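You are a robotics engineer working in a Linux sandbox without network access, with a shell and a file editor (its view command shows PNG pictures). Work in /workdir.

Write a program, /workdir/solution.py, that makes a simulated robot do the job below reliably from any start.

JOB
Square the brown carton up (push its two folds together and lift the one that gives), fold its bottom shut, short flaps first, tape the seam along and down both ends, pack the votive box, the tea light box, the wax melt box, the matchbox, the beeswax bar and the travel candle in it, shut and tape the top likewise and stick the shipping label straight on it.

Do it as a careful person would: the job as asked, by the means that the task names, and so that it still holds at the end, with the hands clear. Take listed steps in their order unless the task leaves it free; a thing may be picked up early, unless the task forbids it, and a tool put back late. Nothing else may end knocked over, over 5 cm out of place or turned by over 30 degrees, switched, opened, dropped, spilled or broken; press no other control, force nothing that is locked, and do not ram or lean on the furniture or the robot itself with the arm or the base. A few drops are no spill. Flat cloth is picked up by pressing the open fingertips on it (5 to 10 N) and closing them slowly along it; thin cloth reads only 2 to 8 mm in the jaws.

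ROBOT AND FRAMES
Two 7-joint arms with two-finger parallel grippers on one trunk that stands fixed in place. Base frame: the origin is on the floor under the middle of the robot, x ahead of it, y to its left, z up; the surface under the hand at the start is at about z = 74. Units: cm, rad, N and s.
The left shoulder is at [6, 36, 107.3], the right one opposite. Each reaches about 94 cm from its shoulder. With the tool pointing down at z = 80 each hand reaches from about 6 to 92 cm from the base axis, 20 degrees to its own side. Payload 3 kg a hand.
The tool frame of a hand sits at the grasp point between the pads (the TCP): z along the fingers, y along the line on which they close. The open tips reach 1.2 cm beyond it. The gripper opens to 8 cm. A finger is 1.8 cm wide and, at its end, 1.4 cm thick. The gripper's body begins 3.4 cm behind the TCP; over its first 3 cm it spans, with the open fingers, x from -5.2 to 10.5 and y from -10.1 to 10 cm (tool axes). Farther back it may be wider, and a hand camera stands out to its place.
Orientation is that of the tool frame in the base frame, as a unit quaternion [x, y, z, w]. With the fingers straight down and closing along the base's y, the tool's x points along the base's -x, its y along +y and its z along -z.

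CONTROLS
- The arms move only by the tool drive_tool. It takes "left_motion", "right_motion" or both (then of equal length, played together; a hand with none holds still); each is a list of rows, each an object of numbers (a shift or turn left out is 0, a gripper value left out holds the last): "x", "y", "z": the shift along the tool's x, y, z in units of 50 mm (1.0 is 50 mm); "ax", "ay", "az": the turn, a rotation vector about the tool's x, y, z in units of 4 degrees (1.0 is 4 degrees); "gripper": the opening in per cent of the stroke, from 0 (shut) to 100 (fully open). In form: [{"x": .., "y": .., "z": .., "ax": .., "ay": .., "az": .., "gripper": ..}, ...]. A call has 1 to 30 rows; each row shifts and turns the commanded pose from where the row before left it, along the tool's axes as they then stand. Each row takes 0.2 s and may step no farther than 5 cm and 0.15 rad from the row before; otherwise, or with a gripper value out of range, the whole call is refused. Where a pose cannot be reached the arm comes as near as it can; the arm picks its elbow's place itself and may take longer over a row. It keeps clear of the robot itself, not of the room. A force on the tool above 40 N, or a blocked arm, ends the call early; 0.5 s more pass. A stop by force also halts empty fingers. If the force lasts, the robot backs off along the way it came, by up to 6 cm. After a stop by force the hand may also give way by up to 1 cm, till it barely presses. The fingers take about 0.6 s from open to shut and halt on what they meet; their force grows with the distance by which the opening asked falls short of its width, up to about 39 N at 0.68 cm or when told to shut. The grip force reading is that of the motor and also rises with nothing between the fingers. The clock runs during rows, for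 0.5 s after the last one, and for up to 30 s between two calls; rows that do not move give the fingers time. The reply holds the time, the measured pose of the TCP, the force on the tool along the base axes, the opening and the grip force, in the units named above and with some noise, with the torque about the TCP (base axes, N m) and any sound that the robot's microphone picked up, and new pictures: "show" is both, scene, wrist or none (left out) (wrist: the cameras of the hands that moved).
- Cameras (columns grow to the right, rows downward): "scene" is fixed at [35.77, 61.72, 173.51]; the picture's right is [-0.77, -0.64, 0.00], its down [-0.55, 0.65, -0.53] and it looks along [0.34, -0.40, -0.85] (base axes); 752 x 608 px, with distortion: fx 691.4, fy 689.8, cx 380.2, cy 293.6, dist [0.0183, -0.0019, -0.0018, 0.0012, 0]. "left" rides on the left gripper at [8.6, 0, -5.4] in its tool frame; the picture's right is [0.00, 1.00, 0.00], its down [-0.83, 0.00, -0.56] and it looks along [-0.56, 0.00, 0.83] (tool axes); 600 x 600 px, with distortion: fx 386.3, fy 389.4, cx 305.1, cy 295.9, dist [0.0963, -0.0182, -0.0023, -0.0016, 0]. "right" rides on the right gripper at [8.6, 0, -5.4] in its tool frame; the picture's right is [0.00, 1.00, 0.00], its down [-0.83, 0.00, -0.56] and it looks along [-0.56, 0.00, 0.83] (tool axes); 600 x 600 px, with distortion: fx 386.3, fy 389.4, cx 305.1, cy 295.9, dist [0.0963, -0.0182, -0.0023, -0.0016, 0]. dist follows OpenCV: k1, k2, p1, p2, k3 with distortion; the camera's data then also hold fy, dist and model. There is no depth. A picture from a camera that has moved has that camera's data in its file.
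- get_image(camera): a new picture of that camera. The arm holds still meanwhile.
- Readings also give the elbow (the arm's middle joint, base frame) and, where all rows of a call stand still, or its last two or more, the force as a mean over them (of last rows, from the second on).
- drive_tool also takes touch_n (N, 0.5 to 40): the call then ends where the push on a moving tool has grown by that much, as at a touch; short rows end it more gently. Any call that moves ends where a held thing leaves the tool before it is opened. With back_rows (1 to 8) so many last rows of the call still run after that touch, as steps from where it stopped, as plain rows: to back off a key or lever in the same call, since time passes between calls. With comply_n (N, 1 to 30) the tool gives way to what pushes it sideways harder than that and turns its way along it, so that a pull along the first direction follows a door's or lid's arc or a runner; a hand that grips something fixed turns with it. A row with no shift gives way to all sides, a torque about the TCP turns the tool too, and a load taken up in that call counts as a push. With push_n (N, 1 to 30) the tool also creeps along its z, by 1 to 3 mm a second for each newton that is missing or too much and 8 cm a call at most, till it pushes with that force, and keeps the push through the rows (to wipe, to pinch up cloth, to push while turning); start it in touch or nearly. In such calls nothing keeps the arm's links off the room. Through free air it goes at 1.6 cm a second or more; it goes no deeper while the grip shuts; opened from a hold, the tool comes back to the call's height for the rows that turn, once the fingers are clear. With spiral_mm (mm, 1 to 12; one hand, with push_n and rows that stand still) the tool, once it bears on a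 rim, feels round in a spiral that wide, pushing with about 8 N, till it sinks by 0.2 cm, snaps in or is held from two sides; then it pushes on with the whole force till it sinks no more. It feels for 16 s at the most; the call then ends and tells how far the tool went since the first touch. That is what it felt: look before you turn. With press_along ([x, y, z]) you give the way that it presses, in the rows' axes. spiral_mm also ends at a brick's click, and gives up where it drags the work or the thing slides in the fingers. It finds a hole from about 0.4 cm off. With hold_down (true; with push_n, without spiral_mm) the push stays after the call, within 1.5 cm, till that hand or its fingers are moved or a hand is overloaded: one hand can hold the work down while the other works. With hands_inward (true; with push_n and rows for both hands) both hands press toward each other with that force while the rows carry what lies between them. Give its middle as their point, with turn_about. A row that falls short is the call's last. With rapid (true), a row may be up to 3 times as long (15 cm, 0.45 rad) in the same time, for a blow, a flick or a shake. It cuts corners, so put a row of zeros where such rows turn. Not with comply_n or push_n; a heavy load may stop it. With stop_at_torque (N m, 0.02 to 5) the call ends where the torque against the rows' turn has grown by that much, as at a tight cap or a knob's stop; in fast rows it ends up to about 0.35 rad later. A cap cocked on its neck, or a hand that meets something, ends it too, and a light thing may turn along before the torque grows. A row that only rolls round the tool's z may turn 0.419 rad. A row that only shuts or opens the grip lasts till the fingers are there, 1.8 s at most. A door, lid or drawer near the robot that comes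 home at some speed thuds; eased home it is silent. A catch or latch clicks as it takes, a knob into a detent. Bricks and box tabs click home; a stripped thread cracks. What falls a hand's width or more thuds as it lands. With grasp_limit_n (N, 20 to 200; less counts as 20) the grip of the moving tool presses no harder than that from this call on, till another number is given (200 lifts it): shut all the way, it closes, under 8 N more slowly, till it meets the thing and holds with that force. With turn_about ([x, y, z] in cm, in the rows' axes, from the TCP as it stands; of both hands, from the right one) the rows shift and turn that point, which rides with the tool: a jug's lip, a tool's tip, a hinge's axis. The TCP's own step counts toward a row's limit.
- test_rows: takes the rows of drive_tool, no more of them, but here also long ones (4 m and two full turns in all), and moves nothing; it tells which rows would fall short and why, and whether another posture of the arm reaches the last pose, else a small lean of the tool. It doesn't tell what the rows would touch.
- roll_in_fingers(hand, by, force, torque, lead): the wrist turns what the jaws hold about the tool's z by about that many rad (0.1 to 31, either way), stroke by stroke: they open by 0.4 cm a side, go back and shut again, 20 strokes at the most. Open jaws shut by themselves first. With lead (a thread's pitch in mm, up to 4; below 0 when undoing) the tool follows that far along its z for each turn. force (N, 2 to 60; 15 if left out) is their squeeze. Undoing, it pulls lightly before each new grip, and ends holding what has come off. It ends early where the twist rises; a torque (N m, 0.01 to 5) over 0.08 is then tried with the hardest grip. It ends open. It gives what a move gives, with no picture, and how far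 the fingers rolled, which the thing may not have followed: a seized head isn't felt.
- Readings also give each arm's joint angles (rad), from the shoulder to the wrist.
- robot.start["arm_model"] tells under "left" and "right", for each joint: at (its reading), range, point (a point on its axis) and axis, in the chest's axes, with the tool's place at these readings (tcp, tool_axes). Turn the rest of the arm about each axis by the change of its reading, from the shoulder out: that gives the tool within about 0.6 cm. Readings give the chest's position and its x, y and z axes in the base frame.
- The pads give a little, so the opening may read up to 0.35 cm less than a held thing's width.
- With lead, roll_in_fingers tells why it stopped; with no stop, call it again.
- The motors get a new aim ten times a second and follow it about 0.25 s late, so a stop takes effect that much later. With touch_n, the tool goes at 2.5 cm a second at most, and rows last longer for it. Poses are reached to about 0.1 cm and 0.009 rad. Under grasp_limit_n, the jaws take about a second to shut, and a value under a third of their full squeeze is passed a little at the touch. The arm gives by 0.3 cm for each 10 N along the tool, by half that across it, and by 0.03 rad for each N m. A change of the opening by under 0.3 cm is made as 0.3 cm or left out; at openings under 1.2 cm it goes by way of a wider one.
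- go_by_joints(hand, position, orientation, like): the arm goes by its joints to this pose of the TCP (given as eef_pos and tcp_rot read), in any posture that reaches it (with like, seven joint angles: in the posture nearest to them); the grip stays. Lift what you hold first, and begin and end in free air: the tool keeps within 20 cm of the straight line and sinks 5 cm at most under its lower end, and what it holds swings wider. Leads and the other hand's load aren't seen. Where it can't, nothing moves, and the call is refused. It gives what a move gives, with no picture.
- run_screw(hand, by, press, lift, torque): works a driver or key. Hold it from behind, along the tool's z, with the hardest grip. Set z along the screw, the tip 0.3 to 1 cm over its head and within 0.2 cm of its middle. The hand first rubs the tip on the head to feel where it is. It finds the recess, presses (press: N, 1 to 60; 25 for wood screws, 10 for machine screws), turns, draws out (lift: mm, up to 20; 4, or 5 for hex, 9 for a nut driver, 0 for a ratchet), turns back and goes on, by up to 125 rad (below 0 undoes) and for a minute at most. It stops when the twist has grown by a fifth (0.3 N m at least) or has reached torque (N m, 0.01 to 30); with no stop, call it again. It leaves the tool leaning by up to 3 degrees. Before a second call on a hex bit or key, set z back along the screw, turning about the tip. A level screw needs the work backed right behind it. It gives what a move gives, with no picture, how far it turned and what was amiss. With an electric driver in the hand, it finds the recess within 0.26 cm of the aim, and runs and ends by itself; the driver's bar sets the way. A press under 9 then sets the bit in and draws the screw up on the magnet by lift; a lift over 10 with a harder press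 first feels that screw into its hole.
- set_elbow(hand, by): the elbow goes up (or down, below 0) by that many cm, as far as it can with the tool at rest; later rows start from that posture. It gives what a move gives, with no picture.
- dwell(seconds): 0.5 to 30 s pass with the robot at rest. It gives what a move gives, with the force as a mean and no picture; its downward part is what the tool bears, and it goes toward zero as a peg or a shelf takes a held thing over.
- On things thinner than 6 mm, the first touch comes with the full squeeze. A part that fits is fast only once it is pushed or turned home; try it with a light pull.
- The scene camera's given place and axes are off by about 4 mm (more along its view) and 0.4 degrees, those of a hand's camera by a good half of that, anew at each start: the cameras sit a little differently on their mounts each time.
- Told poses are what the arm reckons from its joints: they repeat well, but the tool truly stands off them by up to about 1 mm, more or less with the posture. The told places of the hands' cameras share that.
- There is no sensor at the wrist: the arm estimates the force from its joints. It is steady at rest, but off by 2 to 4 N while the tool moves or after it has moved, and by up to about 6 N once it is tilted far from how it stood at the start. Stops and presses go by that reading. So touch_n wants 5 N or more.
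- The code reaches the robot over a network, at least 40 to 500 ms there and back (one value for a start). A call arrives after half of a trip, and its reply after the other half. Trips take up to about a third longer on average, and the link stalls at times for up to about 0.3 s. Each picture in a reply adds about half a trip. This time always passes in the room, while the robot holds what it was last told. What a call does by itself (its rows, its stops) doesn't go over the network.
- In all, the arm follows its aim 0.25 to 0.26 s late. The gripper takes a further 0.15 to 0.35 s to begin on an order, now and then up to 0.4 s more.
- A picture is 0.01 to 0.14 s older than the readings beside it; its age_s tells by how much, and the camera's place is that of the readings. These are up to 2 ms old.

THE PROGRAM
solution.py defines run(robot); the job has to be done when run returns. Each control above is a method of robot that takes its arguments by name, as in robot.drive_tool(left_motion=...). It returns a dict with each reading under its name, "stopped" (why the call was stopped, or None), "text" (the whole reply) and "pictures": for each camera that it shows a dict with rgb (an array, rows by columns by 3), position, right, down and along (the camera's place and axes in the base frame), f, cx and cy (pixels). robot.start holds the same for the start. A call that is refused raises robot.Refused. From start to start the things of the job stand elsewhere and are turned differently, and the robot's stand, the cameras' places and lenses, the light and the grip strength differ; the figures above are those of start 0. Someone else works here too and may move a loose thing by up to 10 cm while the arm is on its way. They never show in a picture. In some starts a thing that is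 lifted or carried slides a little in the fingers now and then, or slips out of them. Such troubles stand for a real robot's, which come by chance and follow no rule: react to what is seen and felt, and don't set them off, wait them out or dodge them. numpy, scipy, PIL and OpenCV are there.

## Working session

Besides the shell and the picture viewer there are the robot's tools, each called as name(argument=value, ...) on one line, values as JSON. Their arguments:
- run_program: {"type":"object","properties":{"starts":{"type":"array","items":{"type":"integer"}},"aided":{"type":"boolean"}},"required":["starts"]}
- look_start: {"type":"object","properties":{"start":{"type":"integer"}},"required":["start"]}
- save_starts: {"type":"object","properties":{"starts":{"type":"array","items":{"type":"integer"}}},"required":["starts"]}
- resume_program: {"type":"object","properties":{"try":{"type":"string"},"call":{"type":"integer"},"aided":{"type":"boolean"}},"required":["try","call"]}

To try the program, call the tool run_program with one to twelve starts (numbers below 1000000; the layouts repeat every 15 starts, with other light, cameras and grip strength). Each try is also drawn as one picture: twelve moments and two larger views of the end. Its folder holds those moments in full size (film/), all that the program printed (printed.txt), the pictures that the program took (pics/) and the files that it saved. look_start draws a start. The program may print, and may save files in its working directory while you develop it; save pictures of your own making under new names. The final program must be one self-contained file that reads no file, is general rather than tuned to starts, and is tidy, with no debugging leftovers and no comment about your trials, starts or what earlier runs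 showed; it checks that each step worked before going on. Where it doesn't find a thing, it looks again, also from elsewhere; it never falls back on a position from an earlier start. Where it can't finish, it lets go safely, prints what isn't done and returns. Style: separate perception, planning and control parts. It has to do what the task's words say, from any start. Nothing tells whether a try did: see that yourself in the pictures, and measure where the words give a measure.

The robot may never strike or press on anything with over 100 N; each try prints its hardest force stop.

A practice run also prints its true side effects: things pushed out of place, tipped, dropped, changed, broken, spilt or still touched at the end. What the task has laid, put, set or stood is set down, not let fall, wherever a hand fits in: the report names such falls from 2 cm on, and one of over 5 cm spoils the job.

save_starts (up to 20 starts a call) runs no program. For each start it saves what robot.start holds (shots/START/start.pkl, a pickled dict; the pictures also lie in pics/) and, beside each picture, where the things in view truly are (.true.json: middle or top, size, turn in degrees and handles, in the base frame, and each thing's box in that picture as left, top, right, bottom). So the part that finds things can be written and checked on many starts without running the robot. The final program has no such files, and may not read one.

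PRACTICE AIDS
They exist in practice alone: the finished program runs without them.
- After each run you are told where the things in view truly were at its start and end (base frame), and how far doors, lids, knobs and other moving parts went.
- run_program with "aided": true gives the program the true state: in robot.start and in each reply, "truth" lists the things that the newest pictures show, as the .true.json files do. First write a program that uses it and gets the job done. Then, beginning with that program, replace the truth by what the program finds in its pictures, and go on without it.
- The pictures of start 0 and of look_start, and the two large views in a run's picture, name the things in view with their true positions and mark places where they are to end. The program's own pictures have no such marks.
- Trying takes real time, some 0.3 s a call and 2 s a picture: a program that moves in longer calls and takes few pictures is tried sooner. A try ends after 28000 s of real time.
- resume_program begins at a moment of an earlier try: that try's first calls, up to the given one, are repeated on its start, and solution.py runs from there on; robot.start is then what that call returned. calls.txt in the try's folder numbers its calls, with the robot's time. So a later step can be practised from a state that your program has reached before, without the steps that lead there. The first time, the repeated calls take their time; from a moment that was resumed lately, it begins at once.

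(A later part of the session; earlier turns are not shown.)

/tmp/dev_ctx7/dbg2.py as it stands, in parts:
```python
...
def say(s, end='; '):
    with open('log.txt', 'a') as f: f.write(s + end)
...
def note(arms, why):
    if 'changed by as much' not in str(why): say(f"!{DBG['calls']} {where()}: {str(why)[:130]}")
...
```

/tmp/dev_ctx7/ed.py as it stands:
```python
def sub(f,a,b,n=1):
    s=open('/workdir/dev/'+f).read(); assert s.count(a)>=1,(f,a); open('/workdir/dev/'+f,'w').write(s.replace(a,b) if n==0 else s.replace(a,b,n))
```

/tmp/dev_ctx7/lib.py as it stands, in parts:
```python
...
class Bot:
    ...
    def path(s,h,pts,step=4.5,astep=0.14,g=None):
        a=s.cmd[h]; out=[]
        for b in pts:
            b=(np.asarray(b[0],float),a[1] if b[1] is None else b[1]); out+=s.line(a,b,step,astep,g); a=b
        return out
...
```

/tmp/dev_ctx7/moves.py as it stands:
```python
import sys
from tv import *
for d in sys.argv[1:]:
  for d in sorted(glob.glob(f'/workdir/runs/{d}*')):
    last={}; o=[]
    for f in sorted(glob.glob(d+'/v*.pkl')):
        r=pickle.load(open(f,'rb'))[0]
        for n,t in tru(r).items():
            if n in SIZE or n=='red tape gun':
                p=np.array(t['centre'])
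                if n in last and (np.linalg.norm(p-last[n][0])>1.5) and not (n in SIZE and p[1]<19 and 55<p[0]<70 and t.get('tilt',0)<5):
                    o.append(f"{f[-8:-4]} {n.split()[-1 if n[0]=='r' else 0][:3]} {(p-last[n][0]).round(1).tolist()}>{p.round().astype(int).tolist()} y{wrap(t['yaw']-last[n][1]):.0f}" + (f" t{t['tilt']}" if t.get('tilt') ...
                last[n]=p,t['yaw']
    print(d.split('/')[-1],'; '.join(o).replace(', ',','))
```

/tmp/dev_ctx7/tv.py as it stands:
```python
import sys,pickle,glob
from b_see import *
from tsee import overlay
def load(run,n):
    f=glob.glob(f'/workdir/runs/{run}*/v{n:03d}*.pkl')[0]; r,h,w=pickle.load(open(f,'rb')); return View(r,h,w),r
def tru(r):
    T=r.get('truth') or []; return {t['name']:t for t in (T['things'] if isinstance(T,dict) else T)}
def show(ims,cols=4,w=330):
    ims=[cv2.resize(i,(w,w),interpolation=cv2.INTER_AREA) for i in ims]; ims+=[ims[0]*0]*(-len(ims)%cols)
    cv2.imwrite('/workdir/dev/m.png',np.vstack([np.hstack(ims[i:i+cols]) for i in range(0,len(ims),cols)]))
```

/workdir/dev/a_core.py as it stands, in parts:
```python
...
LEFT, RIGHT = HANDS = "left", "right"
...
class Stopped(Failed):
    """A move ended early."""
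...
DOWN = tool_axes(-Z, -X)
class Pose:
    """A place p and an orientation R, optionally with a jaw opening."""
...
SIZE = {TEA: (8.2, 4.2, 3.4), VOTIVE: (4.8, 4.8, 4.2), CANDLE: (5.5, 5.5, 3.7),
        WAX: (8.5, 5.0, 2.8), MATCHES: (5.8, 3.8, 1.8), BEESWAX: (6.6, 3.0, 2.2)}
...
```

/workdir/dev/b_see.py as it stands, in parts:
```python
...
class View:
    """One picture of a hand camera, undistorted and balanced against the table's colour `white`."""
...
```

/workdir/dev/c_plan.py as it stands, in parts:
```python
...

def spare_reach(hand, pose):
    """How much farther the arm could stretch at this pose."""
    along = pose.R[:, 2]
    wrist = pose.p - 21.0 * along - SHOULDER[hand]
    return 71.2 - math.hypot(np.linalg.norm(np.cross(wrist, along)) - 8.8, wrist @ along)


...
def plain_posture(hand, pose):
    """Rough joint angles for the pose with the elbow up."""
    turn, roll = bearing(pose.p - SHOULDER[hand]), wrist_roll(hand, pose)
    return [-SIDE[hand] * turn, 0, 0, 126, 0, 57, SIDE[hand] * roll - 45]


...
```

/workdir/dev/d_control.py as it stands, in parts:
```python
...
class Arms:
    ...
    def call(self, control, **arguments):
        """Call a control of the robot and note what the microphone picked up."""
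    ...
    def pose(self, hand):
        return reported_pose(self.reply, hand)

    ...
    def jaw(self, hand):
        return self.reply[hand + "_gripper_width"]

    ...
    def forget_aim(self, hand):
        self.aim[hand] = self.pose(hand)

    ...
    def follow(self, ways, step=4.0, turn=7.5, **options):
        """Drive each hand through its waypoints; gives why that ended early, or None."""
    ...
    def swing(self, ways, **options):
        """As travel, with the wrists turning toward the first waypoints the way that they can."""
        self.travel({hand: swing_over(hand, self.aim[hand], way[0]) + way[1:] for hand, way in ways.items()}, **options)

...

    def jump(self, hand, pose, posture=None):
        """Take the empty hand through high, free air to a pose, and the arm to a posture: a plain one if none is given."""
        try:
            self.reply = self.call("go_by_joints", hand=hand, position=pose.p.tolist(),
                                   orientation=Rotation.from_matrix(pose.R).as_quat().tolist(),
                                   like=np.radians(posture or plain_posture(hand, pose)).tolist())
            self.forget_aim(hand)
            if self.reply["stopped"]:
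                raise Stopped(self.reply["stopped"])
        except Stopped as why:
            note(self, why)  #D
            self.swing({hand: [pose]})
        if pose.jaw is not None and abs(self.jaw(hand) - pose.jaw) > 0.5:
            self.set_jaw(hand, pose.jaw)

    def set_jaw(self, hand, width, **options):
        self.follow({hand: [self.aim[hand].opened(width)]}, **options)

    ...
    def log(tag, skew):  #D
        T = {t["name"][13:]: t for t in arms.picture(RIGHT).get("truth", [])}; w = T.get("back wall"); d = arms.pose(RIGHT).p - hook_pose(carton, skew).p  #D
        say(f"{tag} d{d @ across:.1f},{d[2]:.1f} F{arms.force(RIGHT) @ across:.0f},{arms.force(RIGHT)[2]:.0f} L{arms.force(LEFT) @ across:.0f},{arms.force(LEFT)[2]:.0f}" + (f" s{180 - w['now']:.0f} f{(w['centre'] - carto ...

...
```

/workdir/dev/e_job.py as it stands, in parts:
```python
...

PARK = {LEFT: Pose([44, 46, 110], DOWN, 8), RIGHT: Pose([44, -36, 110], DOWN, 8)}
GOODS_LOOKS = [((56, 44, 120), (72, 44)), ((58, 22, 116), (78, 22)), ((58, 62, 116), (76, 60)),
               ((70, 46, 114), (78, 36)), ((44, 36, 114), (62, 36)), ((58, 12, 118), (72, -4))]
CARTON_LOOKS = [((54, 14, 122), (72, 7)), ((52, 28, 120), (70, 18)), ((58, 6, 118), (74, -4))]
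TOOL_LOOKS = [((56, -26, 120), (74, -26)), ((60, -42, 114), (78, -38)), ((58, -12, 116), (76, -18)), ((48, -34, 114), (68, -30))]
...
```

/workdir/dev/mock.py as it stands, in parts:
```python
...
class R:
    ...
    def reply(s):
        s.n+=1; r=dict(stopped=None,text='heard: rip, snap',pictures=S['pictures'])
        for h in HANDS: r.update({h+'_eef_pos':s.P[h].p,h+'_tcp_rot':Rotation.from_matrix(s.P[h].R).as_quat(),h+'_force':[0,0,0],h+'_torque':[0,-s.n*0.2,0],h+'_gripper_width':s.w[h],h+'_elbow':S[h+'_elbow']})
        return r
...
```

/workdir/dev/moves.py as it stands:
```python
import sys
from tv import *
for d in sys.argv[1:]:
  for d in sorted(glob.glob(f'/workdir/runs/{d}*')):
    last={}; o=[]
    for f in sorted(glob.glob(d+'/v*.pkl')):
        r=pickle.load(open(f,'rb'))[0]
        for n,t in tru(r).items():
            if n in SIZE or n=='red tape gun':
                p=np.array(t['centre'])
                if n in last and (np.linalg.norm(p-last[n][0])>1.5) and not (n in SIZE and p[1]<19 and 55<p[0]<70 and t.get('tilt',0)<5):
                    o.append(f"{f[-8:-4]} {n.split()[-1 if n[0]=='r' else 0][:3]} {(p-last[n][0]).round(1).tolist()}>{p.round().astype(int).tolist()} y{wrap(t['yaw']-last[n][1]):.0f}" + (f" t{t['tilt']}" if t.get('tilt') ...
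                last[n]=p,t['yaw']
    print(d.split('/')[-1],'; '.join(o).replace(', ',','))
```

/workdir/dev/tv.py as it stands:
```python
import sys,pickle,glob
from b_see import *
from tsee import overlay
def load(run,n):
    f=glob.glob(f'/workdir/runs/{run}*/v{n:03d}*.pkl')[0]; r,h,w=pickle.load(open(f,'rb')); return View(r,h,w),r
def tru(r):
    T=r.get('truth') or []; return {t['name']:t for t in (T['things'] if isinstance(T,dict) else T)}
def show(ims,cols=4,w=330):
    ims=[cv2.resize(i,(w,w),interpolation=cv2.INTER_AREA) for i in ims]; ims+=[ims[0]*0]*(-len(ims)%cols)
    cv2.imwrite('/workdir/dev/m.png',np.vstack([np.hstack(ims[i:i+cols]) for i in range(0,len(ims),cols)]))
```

resume_program(try="068_start18", call=68, aided=true)

```text
start 18: the program ran to its end; ended at 161 s after 37 calls; force stops 0; side effects: none; picture: runs/070_start18/film.png
truly, at the start (base frame, cm): brown carton middle [71.1, 8.8, 74.2], turned -81.0 degrees; votive box middle [60.5, 31.1, 76.1], turned 55.0 degrees; brown carton inside top [66.7, 8.1, 82.3], turned -81.0 degrees; tea light box middle [79.3, 29.5, 75.7], turned -174.0 degrees; wax melt box middle [82.7, 50.9, 75.4], turned -12.0 degrees; matchbox middle [78.5, 40.7, 74.9], turned 83.0 degrees; beeswax bar middle [89.4, 19.3, 75.1], turned -179.0 degrees; travel candle middle [63.3, 45.2, 75.8], turned -115.0 degrees; shipping label middle [72.3, -44.7, 81.5], turned -94.0 degrees; brown carton back bottom flap middle [64.7, -8.4, 75.1], turned to 0.0 degrees (shut 90.0, open 0.0); brown carton right bottom flap middle [65.6, -11.4, 74.5], turned to -0.0 degrees (shut 90.0, open 0.0); brown carton back wall middle [73.7, -7.0, 75.1], turned to 178.0 degrees (shut 90.0, open 0.0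); brown carton front bottom flap middle [62.1, 7.3, 74.2], turned to 0.0 degrees (shut 90.0, open 0.0); brown carton left bottom flap middle [62.0, 10.4, 74.8], turned to 0.0 degrees (shut 90.0, open 0.0); brown carton left wall middle [70.6, 11.8, 74.8], turned to 2.0 degrees (shut 90.0, open 0.0); brown carton back top flap middle [82.7, -5.5, 75.1], turned to 0.0 degrees (shut 90.0, open 0.0)
truly, at the end (base frame, cm): brown carton middle [71.6, 3.1, 74.2], turned -81.0 degrees; votive box middle [60.5, 31.1, 76.1], turned 55.0 degrees; tea light box middle [79.3, 29.5, 75.7], turned -174.0 degrees; wax melt box middle [82.7, 50.9, 75.4], turned -12.0 degrees; matchbox middle [78.5, 40.7, 74.9], turned 83.0 degrees; beeswax bar middle [71.5, 51.4, 75.1], turned 99.0 degrees; travel candle middle [63.3, 45.2, 75.8], turned -115.0 degrees; shipping label middle [72.3, -44.7, 81.5], turned -94.0 degrees; brown carton back bottom flap middle [62.9, -0.9, 90.3], turned to 0.0 degrees (shut 90.0, open 0.0); brown carton back wall middle [72.0, 0.4, 90.3], turned to 99.8 degrees (shut 90.0, open 0.0); brown carton right bottom flap middle [64.8, -10.6, 82.2], turned to 0.0 degrees (shut 90.0, open 0.0); brown carton left bottom flap middle [61.4, 11.5, 82.3], turned to -0.0 degrees (shut 90.0, open 0.0); brown carton left wall middle [70.1, 12.8, 82.3], turned to 80.2 degrees (shut 90.0, open 0.0); brown carton right wall middle [73.4, -9.3, 82.2], turned to 80.2 degrees (shut 90.0, open 0.0); brown carton back top flap middle [81.0, 1.8, 90.3], turned to 0.1 degrees (shut 90.0, open 0.0); brown carton left top flap middle [78.7, 14.1, 82.3], turned to -0.0 degrees (shut 90.0, open 0.0)
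truly, parts that move: brown carton back bottom flap turns from 90 (shut) to 0 (open) degrees: 0 at the start, 0 to 0 on the way, 0 at the end; brown carton right bottom flap turns from 90 (shut) to 0 (open) degrees: -0 at the start, -0 to -0 on the way, 0 at the end; brown carton back wall turns from 90 (shut) to 0 (open) degrees: 178 at the start, 45 to 178 on the way, 99.8 at the end; brown carton front bottom flap turns from 90 (shut) to 0 (open) degrees: 0 at the start, 0 to 0.1 on the way, 0.1 at the end; brown carton left bottom flap turns from 90 (shut) to 0 (open) degrees: 0 at the start, 0 to 0 on the way, -0 at the end; brown carton left wall turns from 90 (shut) to 0 (open) degrees: 2 at the start, 2 to 95 on the way, 80.2 at the end; brown carton back top flap turns from 90 (shut) to 0 (open) degrees: 0 at the start, 0 to 0.1 on the way, 0.1 at the end; brown carton right wall turns from 90 (shut) to 0 (open) degrees: 41.9 at the start, 40 to 135 on the way, 80.2 at the end
```

```bash
cd /workdir/runs; cat 070_start18/log.txt
```

```text
[30] square: C34 73,-6,9 s42; hook d-0.3,-0.3 F-3,2 L1,3 s40 f0.2; 60 d0.0,0.1 F-4,3 L3,4 s60 f0.1; 78 d0.1,0.1 F-3,5 L2,1 s79 f-0.2; press d-0.0,-0.0 F-6,22 L2,1 s79 f-0.3; free d-0.1,-0.0 F-6,21 L-1,-0 s79 f-0.2; 94 d0.2,-0.1 F-1,23 L0,-1 s95 f-0.2; sunk0.30; sunk0.87; slid-0.2,-0.1; C67 73,-8,9 s80; 
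[67] stand: 
```

```bash
cd /workdir/dev; cp /tmp/d_keep.py d_control.py; python - <<'E'
from ed import sub
s=open('d_control.py').read()
a=s.index('    def jump(self'); b=s.index('    def set_jaw(')
s=s[:a]+'''    def _go_by_joints(self, hand, pose, posture):
        try:
            self.reply = self.call("go_by_joints", hand=hand, position=pose.p.tolist(),
                                   orientation=Rotation.from_matrix(pose.R).as_quat().tolist(), like=np.radians(posture).tolist())
        except Stopped as why:
            note(self, why)  #D
            return self.swing({hand: [pose]})
        self.forget_aim(hand)
        if self.reply["stopped"]:
            raise Stopped(self.reply["stopped"])

    def jump(self, hand, pose, posture=None):
        """Take the empty hand through high, free air to a pose, and the arm to a posture: a plain one if none is given.

        A twisted arm swings wide as it unwinds, so it does that on its own side.
        """
        if posture is None and np.degrees(np.abs(self.reply[hand + "_joint angles"]))[[2, 4]].max() > 75:
            say("~", end="")  #D
            self.follow({hand: [Pose(PARK[hand].p, self.aim[hand].R)]})
            self._go_by_joints(hand, PARK[hand], plain_posture(hand, PARK[hand]))
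        self._go_by_joints(hand, pose, posture or plain_posture(hand, pose))
        if pose.jaw is not None and abs(self.jaw(hand) - pose.jaw) > 0.5:
            self.set_jaw(hand, pose.jaw)

'''+s[b:]
open('d_control.py','w').write(s)
sub('e_job.py','''PARK = {LEFT: Pose([44, 46, 110], DOWN, 8), RIGHT: Pose([44, -36, 110], DOWN, 8)}
''','')
sub('c_plan.py','''def spare_reach(hand, pose):''','''PARK = {LEFT: Pose([44, 46, 110], DOWN, 8), RIGHT: Pose([44, -36, 110], DOWN, 8)}


def spare_reach(hand, pose):''')
sub('mock.py',"h+'_elbow':S[h+'_elbow']","h+'_elbow':S[h+'_elbow'],h+'_joint angles':S[h+'_joint angles']")
E
grep -n "touch_n=10" d_control.py | head; python build.py; python mock.py 7 | tail -4
cat > lg <<'E'
#!/bin/bash
# lg RUN : compact logs
cd /workdir/runs; for d in $1*; do echo "== $d"; sed -E 's/ [0-9.-]+,[0-9.-]+T[0-9.-]+F[0-9-]+[rs]*//g; s/C[0-9]+ [0-9,-]+ s(8[6-9]|2); //g; s/\|touch; \|top; \|near; \|cut; /TAPED /; s/ \(the readings[^;]*;[^;]*//; s/; the commanded[^;]*//; s/the force on the tool passed its limit at/F/g; s/(tea|vot|tra|wax|mat|bee|gun)-?0\.[0-5]; //g; s/ label F[^;]*;//' $d/log.txt | tr '\n' ' ' | cut -c1-1800; echo; done
E
chmod +x lg
```

```text
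474:    arms.follow({RIGHT: [grasp.shifted(-0.3 * Z)]}, step=0.3, touch_n=10)
538:    why = arms.follow({LEFT: [grasp]}, step=0.5, touch_n=10)
552:    if not arms.follow({LEFT: [goal.shifted(0.5 * Z)]}, step=0.4, touch_n=10) and feel:
2058 lines
The carton is packed, taped and labelled.
494 calls 966 s
```

run_program(starts=[23,24,25,26], aided=true)

```text
start 23: the program ran to its end; ended at 560 s after 274 calls; force stops 0; side effects: none; picture: runs/071_start23/film.png
truly, at the start (base frame, cm): brown carton middle [70.7, 8.7, 74.2], turned -88.0 degrees; votive box middle [75.4, 28.2, 76.1], turned 56.0 degrees; brown carton inside top [66.3, 8.6, 82.3], turned -88.0 degrees; tea light box middle [67.2, 37.4, 75.7], turned 21.0 degrees; wax melt box middle [88.6, 38.7, 75.4], turned 131.0 degrees; matchbox middle [83.6, 28.1, 74.9], turned 73.0 degrees; beeswax bar middle [89.6, 13.2, 75.1], turned -154.0 degrees; travel candle middle [61.5, 50.0, 75.8], turned -156.0 degrees; shipping label middle [76.7, -46.4, 81.5], turned -79.0 degrees; brown carton back bottom flap middle [62.1, -7.5, 75.1], turned to 0.0 degrees (shut 90.0, open 0.0); brown carton right bottom flap middle [62.5, -10.5, 74.5], turned to -0.0 degrees (shut 90.0, open 0.0); brown carton back wall middle [71.2, -7.3, 75.1], turned to 178.0 degrees (shut 90.0, open 0.0); brown carton right wall middle [71.3, -10.3, 74.5], turned to 2.0 degrees (shut 90.0, open 0.0); brown carton left bottom flap middle [61.9, 11.5, 74.8], turned to 0.0 degrees (shut 90.0, open 0.0); brown carton left wall middle [70.6, 11.7, 74.8], turned to 2.0 degrees (shut 90.0, open 0.0); brown carton front bottom flap middle [61.6, 8.5, 74.2], turned to 0.0 degrees (shut 90.0, open 0.0)
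truly, at the end (base frame, cm): brown carton middle [63.3, 14.8, 87.1], turned 175.0 degrees; votive box middle [75.4, 28.2, 76.1], turned 56.0 degrees; tea light box middle [67.2, 37.4, 75.7], turned 21.0 degrees; wax melt box middle [88.6, 38.7, 75.4], turned 131.0 degrees; matchbox middle [83.6, 28.1, 74.9], turned 73.0 degrees; beeswax bar middle [72.8, 48.4, 75.1], turned 89.0 degrees; travel candle middle [61.5, 50.0, 75.8], turned -156.0 degrees; shipping label middle [76.7, -46.4, 81.5], turned -79.0 degrees; brown carton front bottom flap middle [63.0, 11.6, 94.7], turned to 53.0 degrees (shut 90.0, open 0.0); brown carton back bottom flap middle [61.7, 1.8, 94.7], turned to 53.0 degrees (shut 90.0, open 0.0); brown carton right bottom flap middle [55.3, 7.2, 91.9], turned to 88.5 degrees (shut 90.0, open 0.0); brown carton left bottom flap middle [69.5, 6.2, 91.9], turned to 88.5 degrees (shut 90.0, open 0.0); brown carton right wall middle [51.2, 7.7, 87.1], turned to 88.3 degrees (shut 90.0, open 0.0); brown carton back wall middle [61.5, -1.4, 87.1], turned to 91.7 degrees (shut 90.0, open 0.0); brown carton left wall middle [73.5, 5.7, 87.1], turned to 88.3 degrees (shut 90.0, open 0.0); brown carton right top flap middle [51.2, 7.7, 78.4], turned to -0.0 degrees (shut 90.0, open 0.0)
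truly, parts that move: brown carton back bottom flap turns from 90 (shut) to 0 (open) degrees: 0 at the start, -4.5 to 90.3 on the way, 53 at the end; brown carton right bottom flap turns from 90 (shut) to 0 (open) degrees: -0 at the start, -0 to 113.7 on the way, 88.5 at the end; brown carton back wall turns from 90 (shut) to 0 (open) degrees: 178 at the start, 45 to 178 on the way, 91.7 at the end; brown carton right wall turns from 90 (shut) to 0 (open) degrees: 2 at the start, 2 to 135 on the way, 88.3 at the end; brown carton left bottom flap turns from 90 (shut) to 0 (open) degrees: 0 at the start, 0 to 115.5 on the way, 88.5 at the end; brown carton left wall turns from 90 (shut) to 0 (open) degrees: 2 at the start, 2 to 108.6 on the way, 88.3 at the end; brown carton front bottom flap turns from 90 (shut) to 0 (open) degrees: 0 at the start, -1.5 to 90.3 on the way, 53 at the end; brown carton left top flap turns from 90 (shut) to 0 (open) degrees: 0 at the start, 0 to 0.5 on the way, 0.5 at the end
Trying again: right hand out of reach, approached as far as the arm can: row 1 (row 1: the arm would meet the robot's body; short by 1.6 cm and 0.0 rad)
Trying again: the gun has slid in the fingers
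Trying again: stopped in row 14 (right hand): the held thing left the tool; the commanded pose is now the measured one
Could not put it back: the gun has slipped out of the fingers
Trying again: right hand out of reach, approached as far as the arm can: row 17 (row 17: the arm is stretched; short by 1.3 cm and 0.105 rad)
Trying again: right hand out of reach, approached as far as the arm can: row 17 (row 17: the arm is stretched; short by 1.2 cm and 0.105 rad)
Trying again: right hand out of reach, approached as far as the arm can: row 17 (row 17: the arm is stretched; short by 1.2 cm and 0.105 rad)
Trying again: right hand out of reach, approached as far as the arm can: row 17 (row 17: the arm is stretched; short by 1.3 cm and 0.122 rad)
Trying again: right hand out of reach, approached as far as the arm can: row 17 (row 17: the arm is stretched; short by 1.2 cm and 0.105 rad)
Stopped: right hand out of reach, approached as far as the arm can: row 17 (row 17: the arm is stretched; short by 1.3 cm and 0.105 rad). Not done: shut and tape the bottom; turn the carton over; pack the goods; shut and tape the top; stick the label on; get the label straight.

start 24: the program ran to its end; ended at 992 s after 556 calls; force stops 0; side effects: none; picture: runs/071_start24/film.png
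truly, at the start (base frame, cm): brown carton middle [72.4, 9.9, 74.2], turned -88.0 degrees; votive box middle [57.7, 26.8, 76.1], turned -109.0 degrees; brown carton inside top [67.9, 9.7, 82.3], turned -88.0 degrees; tea light box middle [72.0, 38.0, 75.7], turned -92.0 degrees; wax melt box middle [80.5, 40.4, 75.4], turned -44.0 degrees; matchbox middle [91.1, 33.8, 74.9], turned 81.0 degrees; beeswax bar middle [91.1, 16.7, 75.1], turned 94.0 degrees; travel candle middle [71.1, 47.2, 75.8], turned 75.0 degrees; shipping label middle [77.5, -44.0, 81.5], turned -90.0 degrees; brown carton back bottom flap middle [63.9, -6.4, 75.1], turned to 0.0 degrees (shut 90.0, open 0.0); brown carton back wall middle [73.0, -6.1, 75.1], turned to 178.0 degrees (shut 90.0, open 0.0); brown carton left bottom flap middle [63.6, 12.6, 74.8], turned to 0.0 degrees (shut 90.0, open 0.0); brown carton front bottom flap middle [63.3, 9.5, 74.2], turned to 0.0 degrees (shut 90.0, open 0.0); red tape gun middle [73.9, -29.1, 76.9], turned 10.0 degrees; brown carton left wall middle [72.3, 12.9, 74.8], turned to 2.0 degrees (shut 90.0, open 0.0)
truly, at the end (base frame, cm): brown carton middle [63.1, 17.3, 79.2], turned -2.0 degrees; shipping label middle [62.7, 6.0, 84.5], turned -92.0 degrees
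truly, parts that move: brown carton back bottom flap turns from 90 (shut) to 0 (open) degrees: 0 at the start, -2.6 to 90.3 on the way, 90 at the end; brown carton back wall turns from 90 (shut) to 0 (open) degrees: 178 at the start, 45 to 178 on the way, 91.9 at the end; brown carton left bottom flap turns from 90 (shut) to 0 (open) degrees: 0 at the start, 0 to 112.4 on the way, 89.7 at the end; brown carton front bottom flap turns from 90 (shut) to 0 (open) degrees: 0 at the start, -1.5 to 90.3 on the way, 90 at the end; brown carton left wall turns from 90 (shut) to 0 (open) degrees: 2 at the start, 2 to 135 on the way, 88.1 at the end; brown carton right bottom flap turns from 90 (shut) to 0 (open) degrees: -0 at the start, -0 to 115 on the way, 89.8 at the end; brown carton right wall turns from 90 (shut) to 0 (open) degrees: 2 at the start, 2 to 135 on the way, 88.1 at the end; brown carton left top flap turns from 90 (shut) to 0 (open) degrees: 0 at the start, 0 to 114.9 on the way, 90 at the end
The carton is packed, taped and labelled.

start 25: the program ran to its end; ended at 1119 s after 605 calls; force stops 1, the hardest at 40 N; side effects: none; picture: runs/071_start25/film.png
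truly, at the start (base frame, cm): brown carton middle [73.0, 18.0, 74.2], turned -90.0 degrees; votive box middle [63.5, 42.0, 76.1], turned 167.0 degrees; brown carton inside top [68.5, 18.0, 82.3], turned -90.0 degrees; tea light box middle [75.0, 38.0, 75.7], turned -59.0 degrees; wax melt box middle [88.9, 46.8, 75.4], turned -88.0 degrees; matchbox middle [90.4, 14.2, 74.9], turned -41.0 degrees; beeswax bar middle [81.7, 48.4, 75.1], turned 114.0 degrees; travel candle middle [55.8, 43.9, 75.8], turned -68.0 degrees; shipping label middle [77.5, -34.0, 81.5], turned -90.0 degrees; brown carton back bottom flap middle [63.9, 2.0, 75.1], turned to 0.0 degrees (shut 90.0, open 0.0); brown carton back wall middle [73.0, 2.0, 75.1], turned to 178.0 degrees (shut 90.0, open 0.0); red tape gun middle [73.9, -19.1, 76.9], turned 10.0 degrees; brown carton front bottom flap middle [63.9, 18.0, 74.2], turned to 0.0 degrees (shut 90.0, open 0.0); brown carton back top flap middle [82.1, 2.0, 75.1], turned to 0.0 degrees (shut 90.0, open 0.0); brown carton left bottom flap middle [64.3, 21.0, 74.8], turned to 0.0 degrees (shut 90.0, open 0.0); brown carton left wall middle [73.0, 21.0, 74.8], turned to 2.0 degrees (shut 90.0, open 0.0)
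truly, at the end (base frame, cm): brown carton middle [62.2, 16.1, 79.2], turned -1.0 degrees; shipping label middle [62.3, 4.6, 84.5], turned -91.0 degrees
truly, parts that move: brown carton back bottom flap turns from 90 (shut) to 0 (open) degrees: 0 at the start, -2.6 to 90.3 on the way, 90 at the end; brown carton back wall turns from 90 (shut) to 0 (open) degrees: 178 at the start, 45 to 178 on the way, 92.2 at the end; brown carton front bottom flap turns from 90 (shut) to 0 (open) degrees: 0 at the start, -1.5 to 90.3 on the way, 90 at the end; brown carton back top flap turns from 90 (shut) to 0 (open) degrees: 0 at the start, -89.9 to 90.3 on the way, 90.1 at the end; brown carton left bottom flap turns from 90 (shut) to 0 (open) degrees: 0 at the start, 0 to 119.5 on the way, 89.7 at the end; brown carton left wall turns from 90 (shut) to 0 (open) degrees: 2 at the start, 2 to 109.1 on the way, 87.8 at the end; brown carton right bottom flap turns from 90 (shut) to 0 (open) degrees: -0 at the start, -0 to 120.9 on the way, 89.8 at the end; brown carton right wall turns from 90 (shut) to 0 (open) degrees: 2 at the start, 2 to 135 on the way, 87.8 at the end
Trying again: stopped in row 4 (left hand): the held thing left the tool; the commanded pose is now the measured one
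Could not put it back: the wax melt box slipped out of the fingers
Trying again: stopped in row 4 (left hand): the force on the tool passed its limit at 40 N (the readings are from after the stop); the commanded pose is now the measured one
Trying again: no tape was laid on the far wall
The carton is packed, taped and labelled.

start 26: the program ran to its end; ended at 914 s after 518 calls; force stops 0; side effects: none; picture: runs/071_start26/film.png
truly, at the start (base frame, cm): brown carton middle [73.0, 13.0, 74.2], turned -90.0 degrees; votive box middle [64.1, 35.0, 76.1], turned 16.0 degrees; brown carton inside top [68.5, 13.0, 82.3], turned -90.0 degrees; tea light box middle [62.7, 51.4, 75.7], turned 135.0 degrees; wax melt box middle [85.7, 52.2, 75.4], turned 72.0 degrees; matchbox middle [72.9, 51.0, 74.9], turned -83.0 degrees; beeswax bar middle [76.0, 35.2, 75.1], turned -173.0 degrees; travel candle middle [84.7, 31.7, 75.8], turned 138.0 degrees; shipping label middle [77.5, -39.0, 81.5], turned -90.0 degrees; brown carton back bottom flap middle [63.9, -3.0, 75.1], turned to 0.0 degrees (shut 90.0, open 0.0); brown carton right bottom flap middle [64.3, -6.0, 74.5], turned to -0.0 degrees (shut 90.0, open 0.0); brown carton front bottom flap middle [63.9, 13.0, 74.2], turned to 0.0 degrees (shut 90.0, open 0.0); brown carton back wall middle [73.0, -3.0, 75.1], turned to 178.0 degrees (shut 90.0, open 0.0); brown carton left bottom flap middle [64.3, 16.0, 74.8], turned to 0.0 degrees (shut 90.0, open 0.0); brown carton left wall middle [73.0, 16.0, 74.8], turned to 2.0 degrees (shut 90.0, open 0.0); red tape gun middle [73.9, -24.1, 76.9], turned 10.0 degrees
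truly, at the end (base frame, cm): brown carton middle [63.9, 15.7, 79.2], turned -1.0 degrees; shipping label middle [64.3, 4.0, 84.5], turned -91.0 degrees
truly, parts that move: brown carton back bottom flap turns from 90 (shut) to 0 (open) degrees: 0 at the start, -2.6 to 90.3 on the way, 90 at the end; brown carton right bottom flap turns from 90 (shut) to 0 (open) degrees: -0 at the start, -0 to 120.4 on the way, 89.8 at the end; brown carton front bottom flap turns from 90 (shut) to 0 (open) degrees: 0 at the start, -1.5 to 90.3 on the way, 90 at the end; brown carton back wall turns from 90 (shut) to 0 (open) degrees: 178 at the start, 45 to 178 on the way, 92.3 at the end; brown carton left bottom flap turns from 90 (shut) to 0 (open) degrees: 0 at the start, 0 to 120.2 on the way, 89.7 at the end; brown carton left wall turns from 90 (shut) to 0 (open) degrees: 2 at the start, 2 to 108.4 on the way, 87.7 at the end; brown carton left top flap turns from 90 (shut) to 0 (open) degrees: 0 at the start, 0 to 117.3 on the way, 90 at the end; brown carton front top flap turns from 90 (shut) to 0 (open) degrees: 0 at the start, -90.8 to 90.3 on the way, 90.3 at the end
The carton is packed, taped and labelled.
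```

```bash
/workdir/dev/lg 071
```

```text
== 071_start23
 [0] find: end 57.5;  [10] lay:  [29] square: drag [-6.  0.]; C66 66,-7,1 s43; sunk0.30; sunk0.79; slid-0.1,-0.1; C91 66,-9,1 s80;  [91] stand: C95 66,-9,1 s80; C112 63,8,1 s80;  [112] shut: C116 63,8,1 s80; ~!136 shut_long_flaps<shut: right hand out of reach, approached as far as the arm can: row 1 (row 1: the arm would meet the robot's body; short by 1.6 cm and ;  FAILED@136 right hand out of reach, approached as far as the arm can: row 1 (row  shut_and_tape:1970 shut:1929 shut_long_flaps:1317 move:1100;  L[62.6,11.8,93.2]F[1,-2,6]w8.0 R[45.1,-0.1,101.1]F[-3,2,0]w4.5; !140 let_go: right hand out of reach, approached as far as the arm can: row 1 (row 1: the arm would meet the robot's body; short by 0.9 cm and ; ~!144 jump<look<find_carton<shut: right hand out of reach, approached as far as the arm can: row 9 (row 9: joint 4, 5 at its end (1 is at the shoulder); short by 4.; slide-2.3,0;  FAILED@195 the gun has slid in the fingers ;  L[60.7,7.9,93.9]F[0,0,26]w7.9 R[80.5,4.7,105.9]F[0,0,-1]w2.2; slide-2.3,0; !219 approach<bring_gun: stopped in row 14 (right hand): the held thing left the tool;  FAILED@219 stopped in row 14 (right hand): the held thing left the tool; the comm bring_gun:1963 approach:1394 travel:1112;  L[60.7,7.9,93.9]F[1,-1,25]w7.9 R[79.9,-0.7,98.3]F[2,0,3]w0.0;  FAILED@219 the gun has slipped out of the fingers put_gun_back:1955;  L[60.7,7.9,93.9]F[1,-1,25]w7.9 R[79.9,-0.7,98.3]F[2,0,3]w0.0; ~!228 pick_gun: right hand out of reach, approached as far as the arm can: row 17 (row 17: the arm is stretched; short by 1.3 cm and 0.105 rad);  FAILED@228 right hand out of reach, approached as far as the arm can: row 17 (row bring_gun:1961 pick_gun:1937 swing:1125 travel:1112;  L[60.8,7.8,93.9]F[0,0,26]w7.9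 R[77.6,-10.3,110.3]F[-2,0,1]w8.0; !231 pick_gun: right ha

== 071_start24
 [0] find: gun e0.6,0.1,0 q0.85; end 58.0;  [9] lay:  [28] square: C@56 q0.97 67.0,-7.4,2,44 e-0.0,0.5,-0,0; sunk0.30; sunk0.79; slid-0.2,-0.1; C81 67,-9,2 s80;  [81] stand: C85 67,-9,2 s80; C@103 q0.94 62.8,8.2,-1,79,-4,-5,-1,-4 e-0.0,0.5,-1 th79 ;  [103] shut: C@107 q0.97 62.8,8.3,-1,79,-4,-4,-1,-3 e-0.0,0.5,-1 th79 ; C@120 q0.94 62.7,8.4,-5,87,78,-2,77,-2 e0.2,0.5,-0 th87 ; C@141 q1.00 63.1,8.2,-9,88,89,92,90,90 e0.0,0.6,0 th88 ; slide-0.6,-0; TAPED slide-0.5,1; C@196 q0.92 63.4,8.1,-8,88,86,89,89,87 e-0.0,0.5,-0 th88 ;  [196] turn: C@200 q0.94 63.4,8.1,-8,88,85,88,89,87 e0.0,0.5,-0 th88 ; C@221 q0.99 63.0,8.4,0,92,-4,-1,0,-2 e0.0,0.5,0 th88 ;  [221] pack: C@225 q0.98 63.0,8.4,0,92,-4,-1,1,-2 e0.0,0.5,0 th88 ; C@241 q0.87 63.1,9.0,1,91,-3,-54,-2,-55 e0.2,0.5,1 th88 ;  [414] shut: C@420 q0.89 63.1,8.5,-2,91,-2,-54,-2,-55 e0.1,0.5,-0 th88 ; C@436 q0.94 62.6,8.7,-1,91,79,-53,78,-56 e0.2,0.6,1 th88 ; C@457 q1.00 62.6,9.6,-2,92,83,87,90,92 e-0.1,0.5,-0 th88 ; TAPED slide-0.7,0; slide-2.2,-1; ~C@515 q0.99 62.9,9.6,-2,92,83,84,90,86 e-0.1,0.5,-0 th88 ;  [515] stick: C@519 q1.00 62.9,9.6,-2,92,83,84,89,86 e-0.0,0.5,-0 th88 ; lab e0.5,0.1,-0 q0.99;  [549] get: ~label off [0.1 0.2 0. ] -0.3; 

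== 071_start25
 [0] find: end 67.5;  [10] lay: !17 grasp_good: stopped in row 4 (left hand): the held thing left the tool;  FAILED@17 stopped in row 4 (left hand): the held thing left the tool; the comman move_good:1773 pick:1762 grasp_good:1545 shift:1103 move:1100;  L[88.1,45.4,80.1]F[-1,-1,0]w3.8 R[44.0,-36.0,110.0]F[0,0,0]w8.0;  FAILED@18 the wax melt box slipped out of the fingers <lambda>:1761 drop_off:1770;  L[89.0,45.4,79.5]F[-1,1,1]w1.0 R[44.0,-36.0,110.0]F[0,0,0]w8.0;  [43] square: drag [-4.  3.]; !62 open_folds<open_up: stopped in row 4 (left hand): F 40 N;  FAILED@62 stopped in row 4 (left hand): the force on the tool passed its limit a open_up:1894 open_folds:1194;  L[69.4,33.4,75.2]F[0,0,-1]w0.0 R[69.5,-8.2,75.4]F[0,1,1]w0.0; C98 67,-2,-0 s43; sunk0.35; slid-0.3,0.0; C122 67,-5,-1 s81;  [122] stand: C126 67,-5,-1 s81; ~C144 63,8,0 s80;  [144] shut: C148 63,8,0 s80; ~TAPED slide-0.5,-1;  [239] turn:  [264] pack:  [420] shut: ~|touch;  FAILED@484 no tape was laid on the far wall shut_and_tape:1971 lay:1397;  L[60.8,7.5,86.0]F[-3,2,25]w8.0 R[77.7,6.5,105.1]F[-1,-1,-4]w2.2; TAPED ~ [563] stick:  [598] get: ~label off [-0.1  0.   0. ] -0.4; 

== 071_start26
 [0] find: end 55.5;  [11] lay:  [11] square: drag [-10.   2.]; C50 62,-8,-1 s42; sunk0.28; sunk0.73; slid0.0,-0.1; C75 62,-10,-1 s80;  [75] stand: C79 62,-10,-1 s80; C95 63,8,-0 s79;  [95] shut: C99 63,8,0 s79; C@133 q0.92 63.6,7.8,-6,88,90,100,90,90 e0.0,0.5,-0 th88 ; slide0.5,1; TAPED slide-0.5,1; slide-0.6,0;  [190] turn:  [214] pack: tea0.6; !273 set_down<pack_good<pack: stopped in row 11 (left hand): the arm was blocked (forearm on something outside);  [373] shut: slide0.6,0; TAPED slide-0.8,1; slide-0.8,-0; ~ [475] stick:  [511] get: ~label off [ 0. -0.  0.] -0.4; 
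```

```bash
cd /workdir/dev; python moves.py 071_start23 071_start25 | cut -c1-700; grep -o "shut:.*FAILED.*" ../runs/071_start25/log.txt | cut -c1-300;  tail -5 ../runs/071_start25/log.txt | cut -c1-520 | head -2; cat > /tmp/t7.py <<'E'
from tv import *
ims=[]
for run,n in (('071_start23',226),('071_start23',274),('071_start25',23),('071_start25',61),('071_start25',71)):
    fs=sorted(glob.glob(f'/workdir/runs/{run}/v*.pkl')); f=[f for f in fs if int(f[-8:-5])<=n][-1]
    r,h,w=pickle.load(open(f,'rb')); v=View(r,h,w); T=tru(r)
    print(f[-22:],{k[:7]:(t['centre'],t['yaw'],t['tilt']) for k,t in T.items() if k in SIZE and t['tilt'] or 'gun' in k})
    ims.append(np.clip(v.rgb[...,::-1]*150,0,255).astype(np.uint8))
show(ims,5,310)
E
./rp /tmp/t7.py
```

```text
071_start23 029l bee [-16.8,35.2,0.0]>[73,48,75] y-117; 195r gun [2.5,32.8,24.7]>[83,6,102] y-24 t90; 200r gun [-4.6,-33.2,-20.2]>[78,-28,81] y23; 213r gun [2.2,0.6,-4.5]>[80,-27,77] y0; 236l gun [10.5,28.7,0.0]>[90,2,77] y-146
071_start25 043l mat [-24.9,38.1,0.0]>[66,52,75] y-68; 070l tea [1.6,6.7,0.0]>[77,45,76] y0; 195r gun [9.0,24.2,24.9]>[83,5,102] y-9 t90; 224r gun [-40.6,4.4,-0.4]>[42,10,101] y-9 t90; 227r gun [31.3,-28.9,-20.1]>[74,-19,81] y18 t1; 235l gun [-0.3,0.1,-4.4]>[73,-19,77] y-1; 365l wax [-23.0,-6.6,0.0]>[66,40,75] y8; 478r gun [9.4,27.1,16.9]>[83,8,94] y-10 t90; 485r gun [-3.1,0.0,7.2]>[80,8,101] y5 t90; 489r gun [-5.9,-27.0,-19.5]>[74,-19,82] y5; 500l gun [0.2,0.1,-4.6]>[74,-19,77] y0; 517r gun [7.8,26.9,17.1]>[82,8,94] y-8 t90; 546r gun [-40.9,1.1,-0.4]>[41,9,94] y-4 t90; 549r gun [32.5,-28.0,-12.3]>[73,-19,81] y12 t2; 559l gun [0.2,0.0,-4.4]>[74,-19,77] y-1
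[264] pack: C268 64,8,-0 s88; C283 64,8,0 s88; tea0.5; vot0.0; tra-0.1; wax0.1; wax-0.1; mat-0.1; bee-0.0; 
[420] shut: C426 64,8,0 s88; ~C443 63,8,1 s88; C465 63,8,-1 s88; |touch; 12.2,-4.8T-0.6F-5r 11.8,2.0T0.1F-4 
/071_start23/v216r.pkl {'red tap': ([80.0, -26.8, 76.9], 16.0, 0)}
/071_start23/v270r.pkl {}
/071_start25/v013l.pkl {}
/071_start25/v060r.pkl {'red tap': ([73.9, -19.1, 76.9], 10.0, 0)}
/071_start25/v070l.pkl {'red tap': ([73.9, -19.1, 76.9], 10.0, 0)}
```

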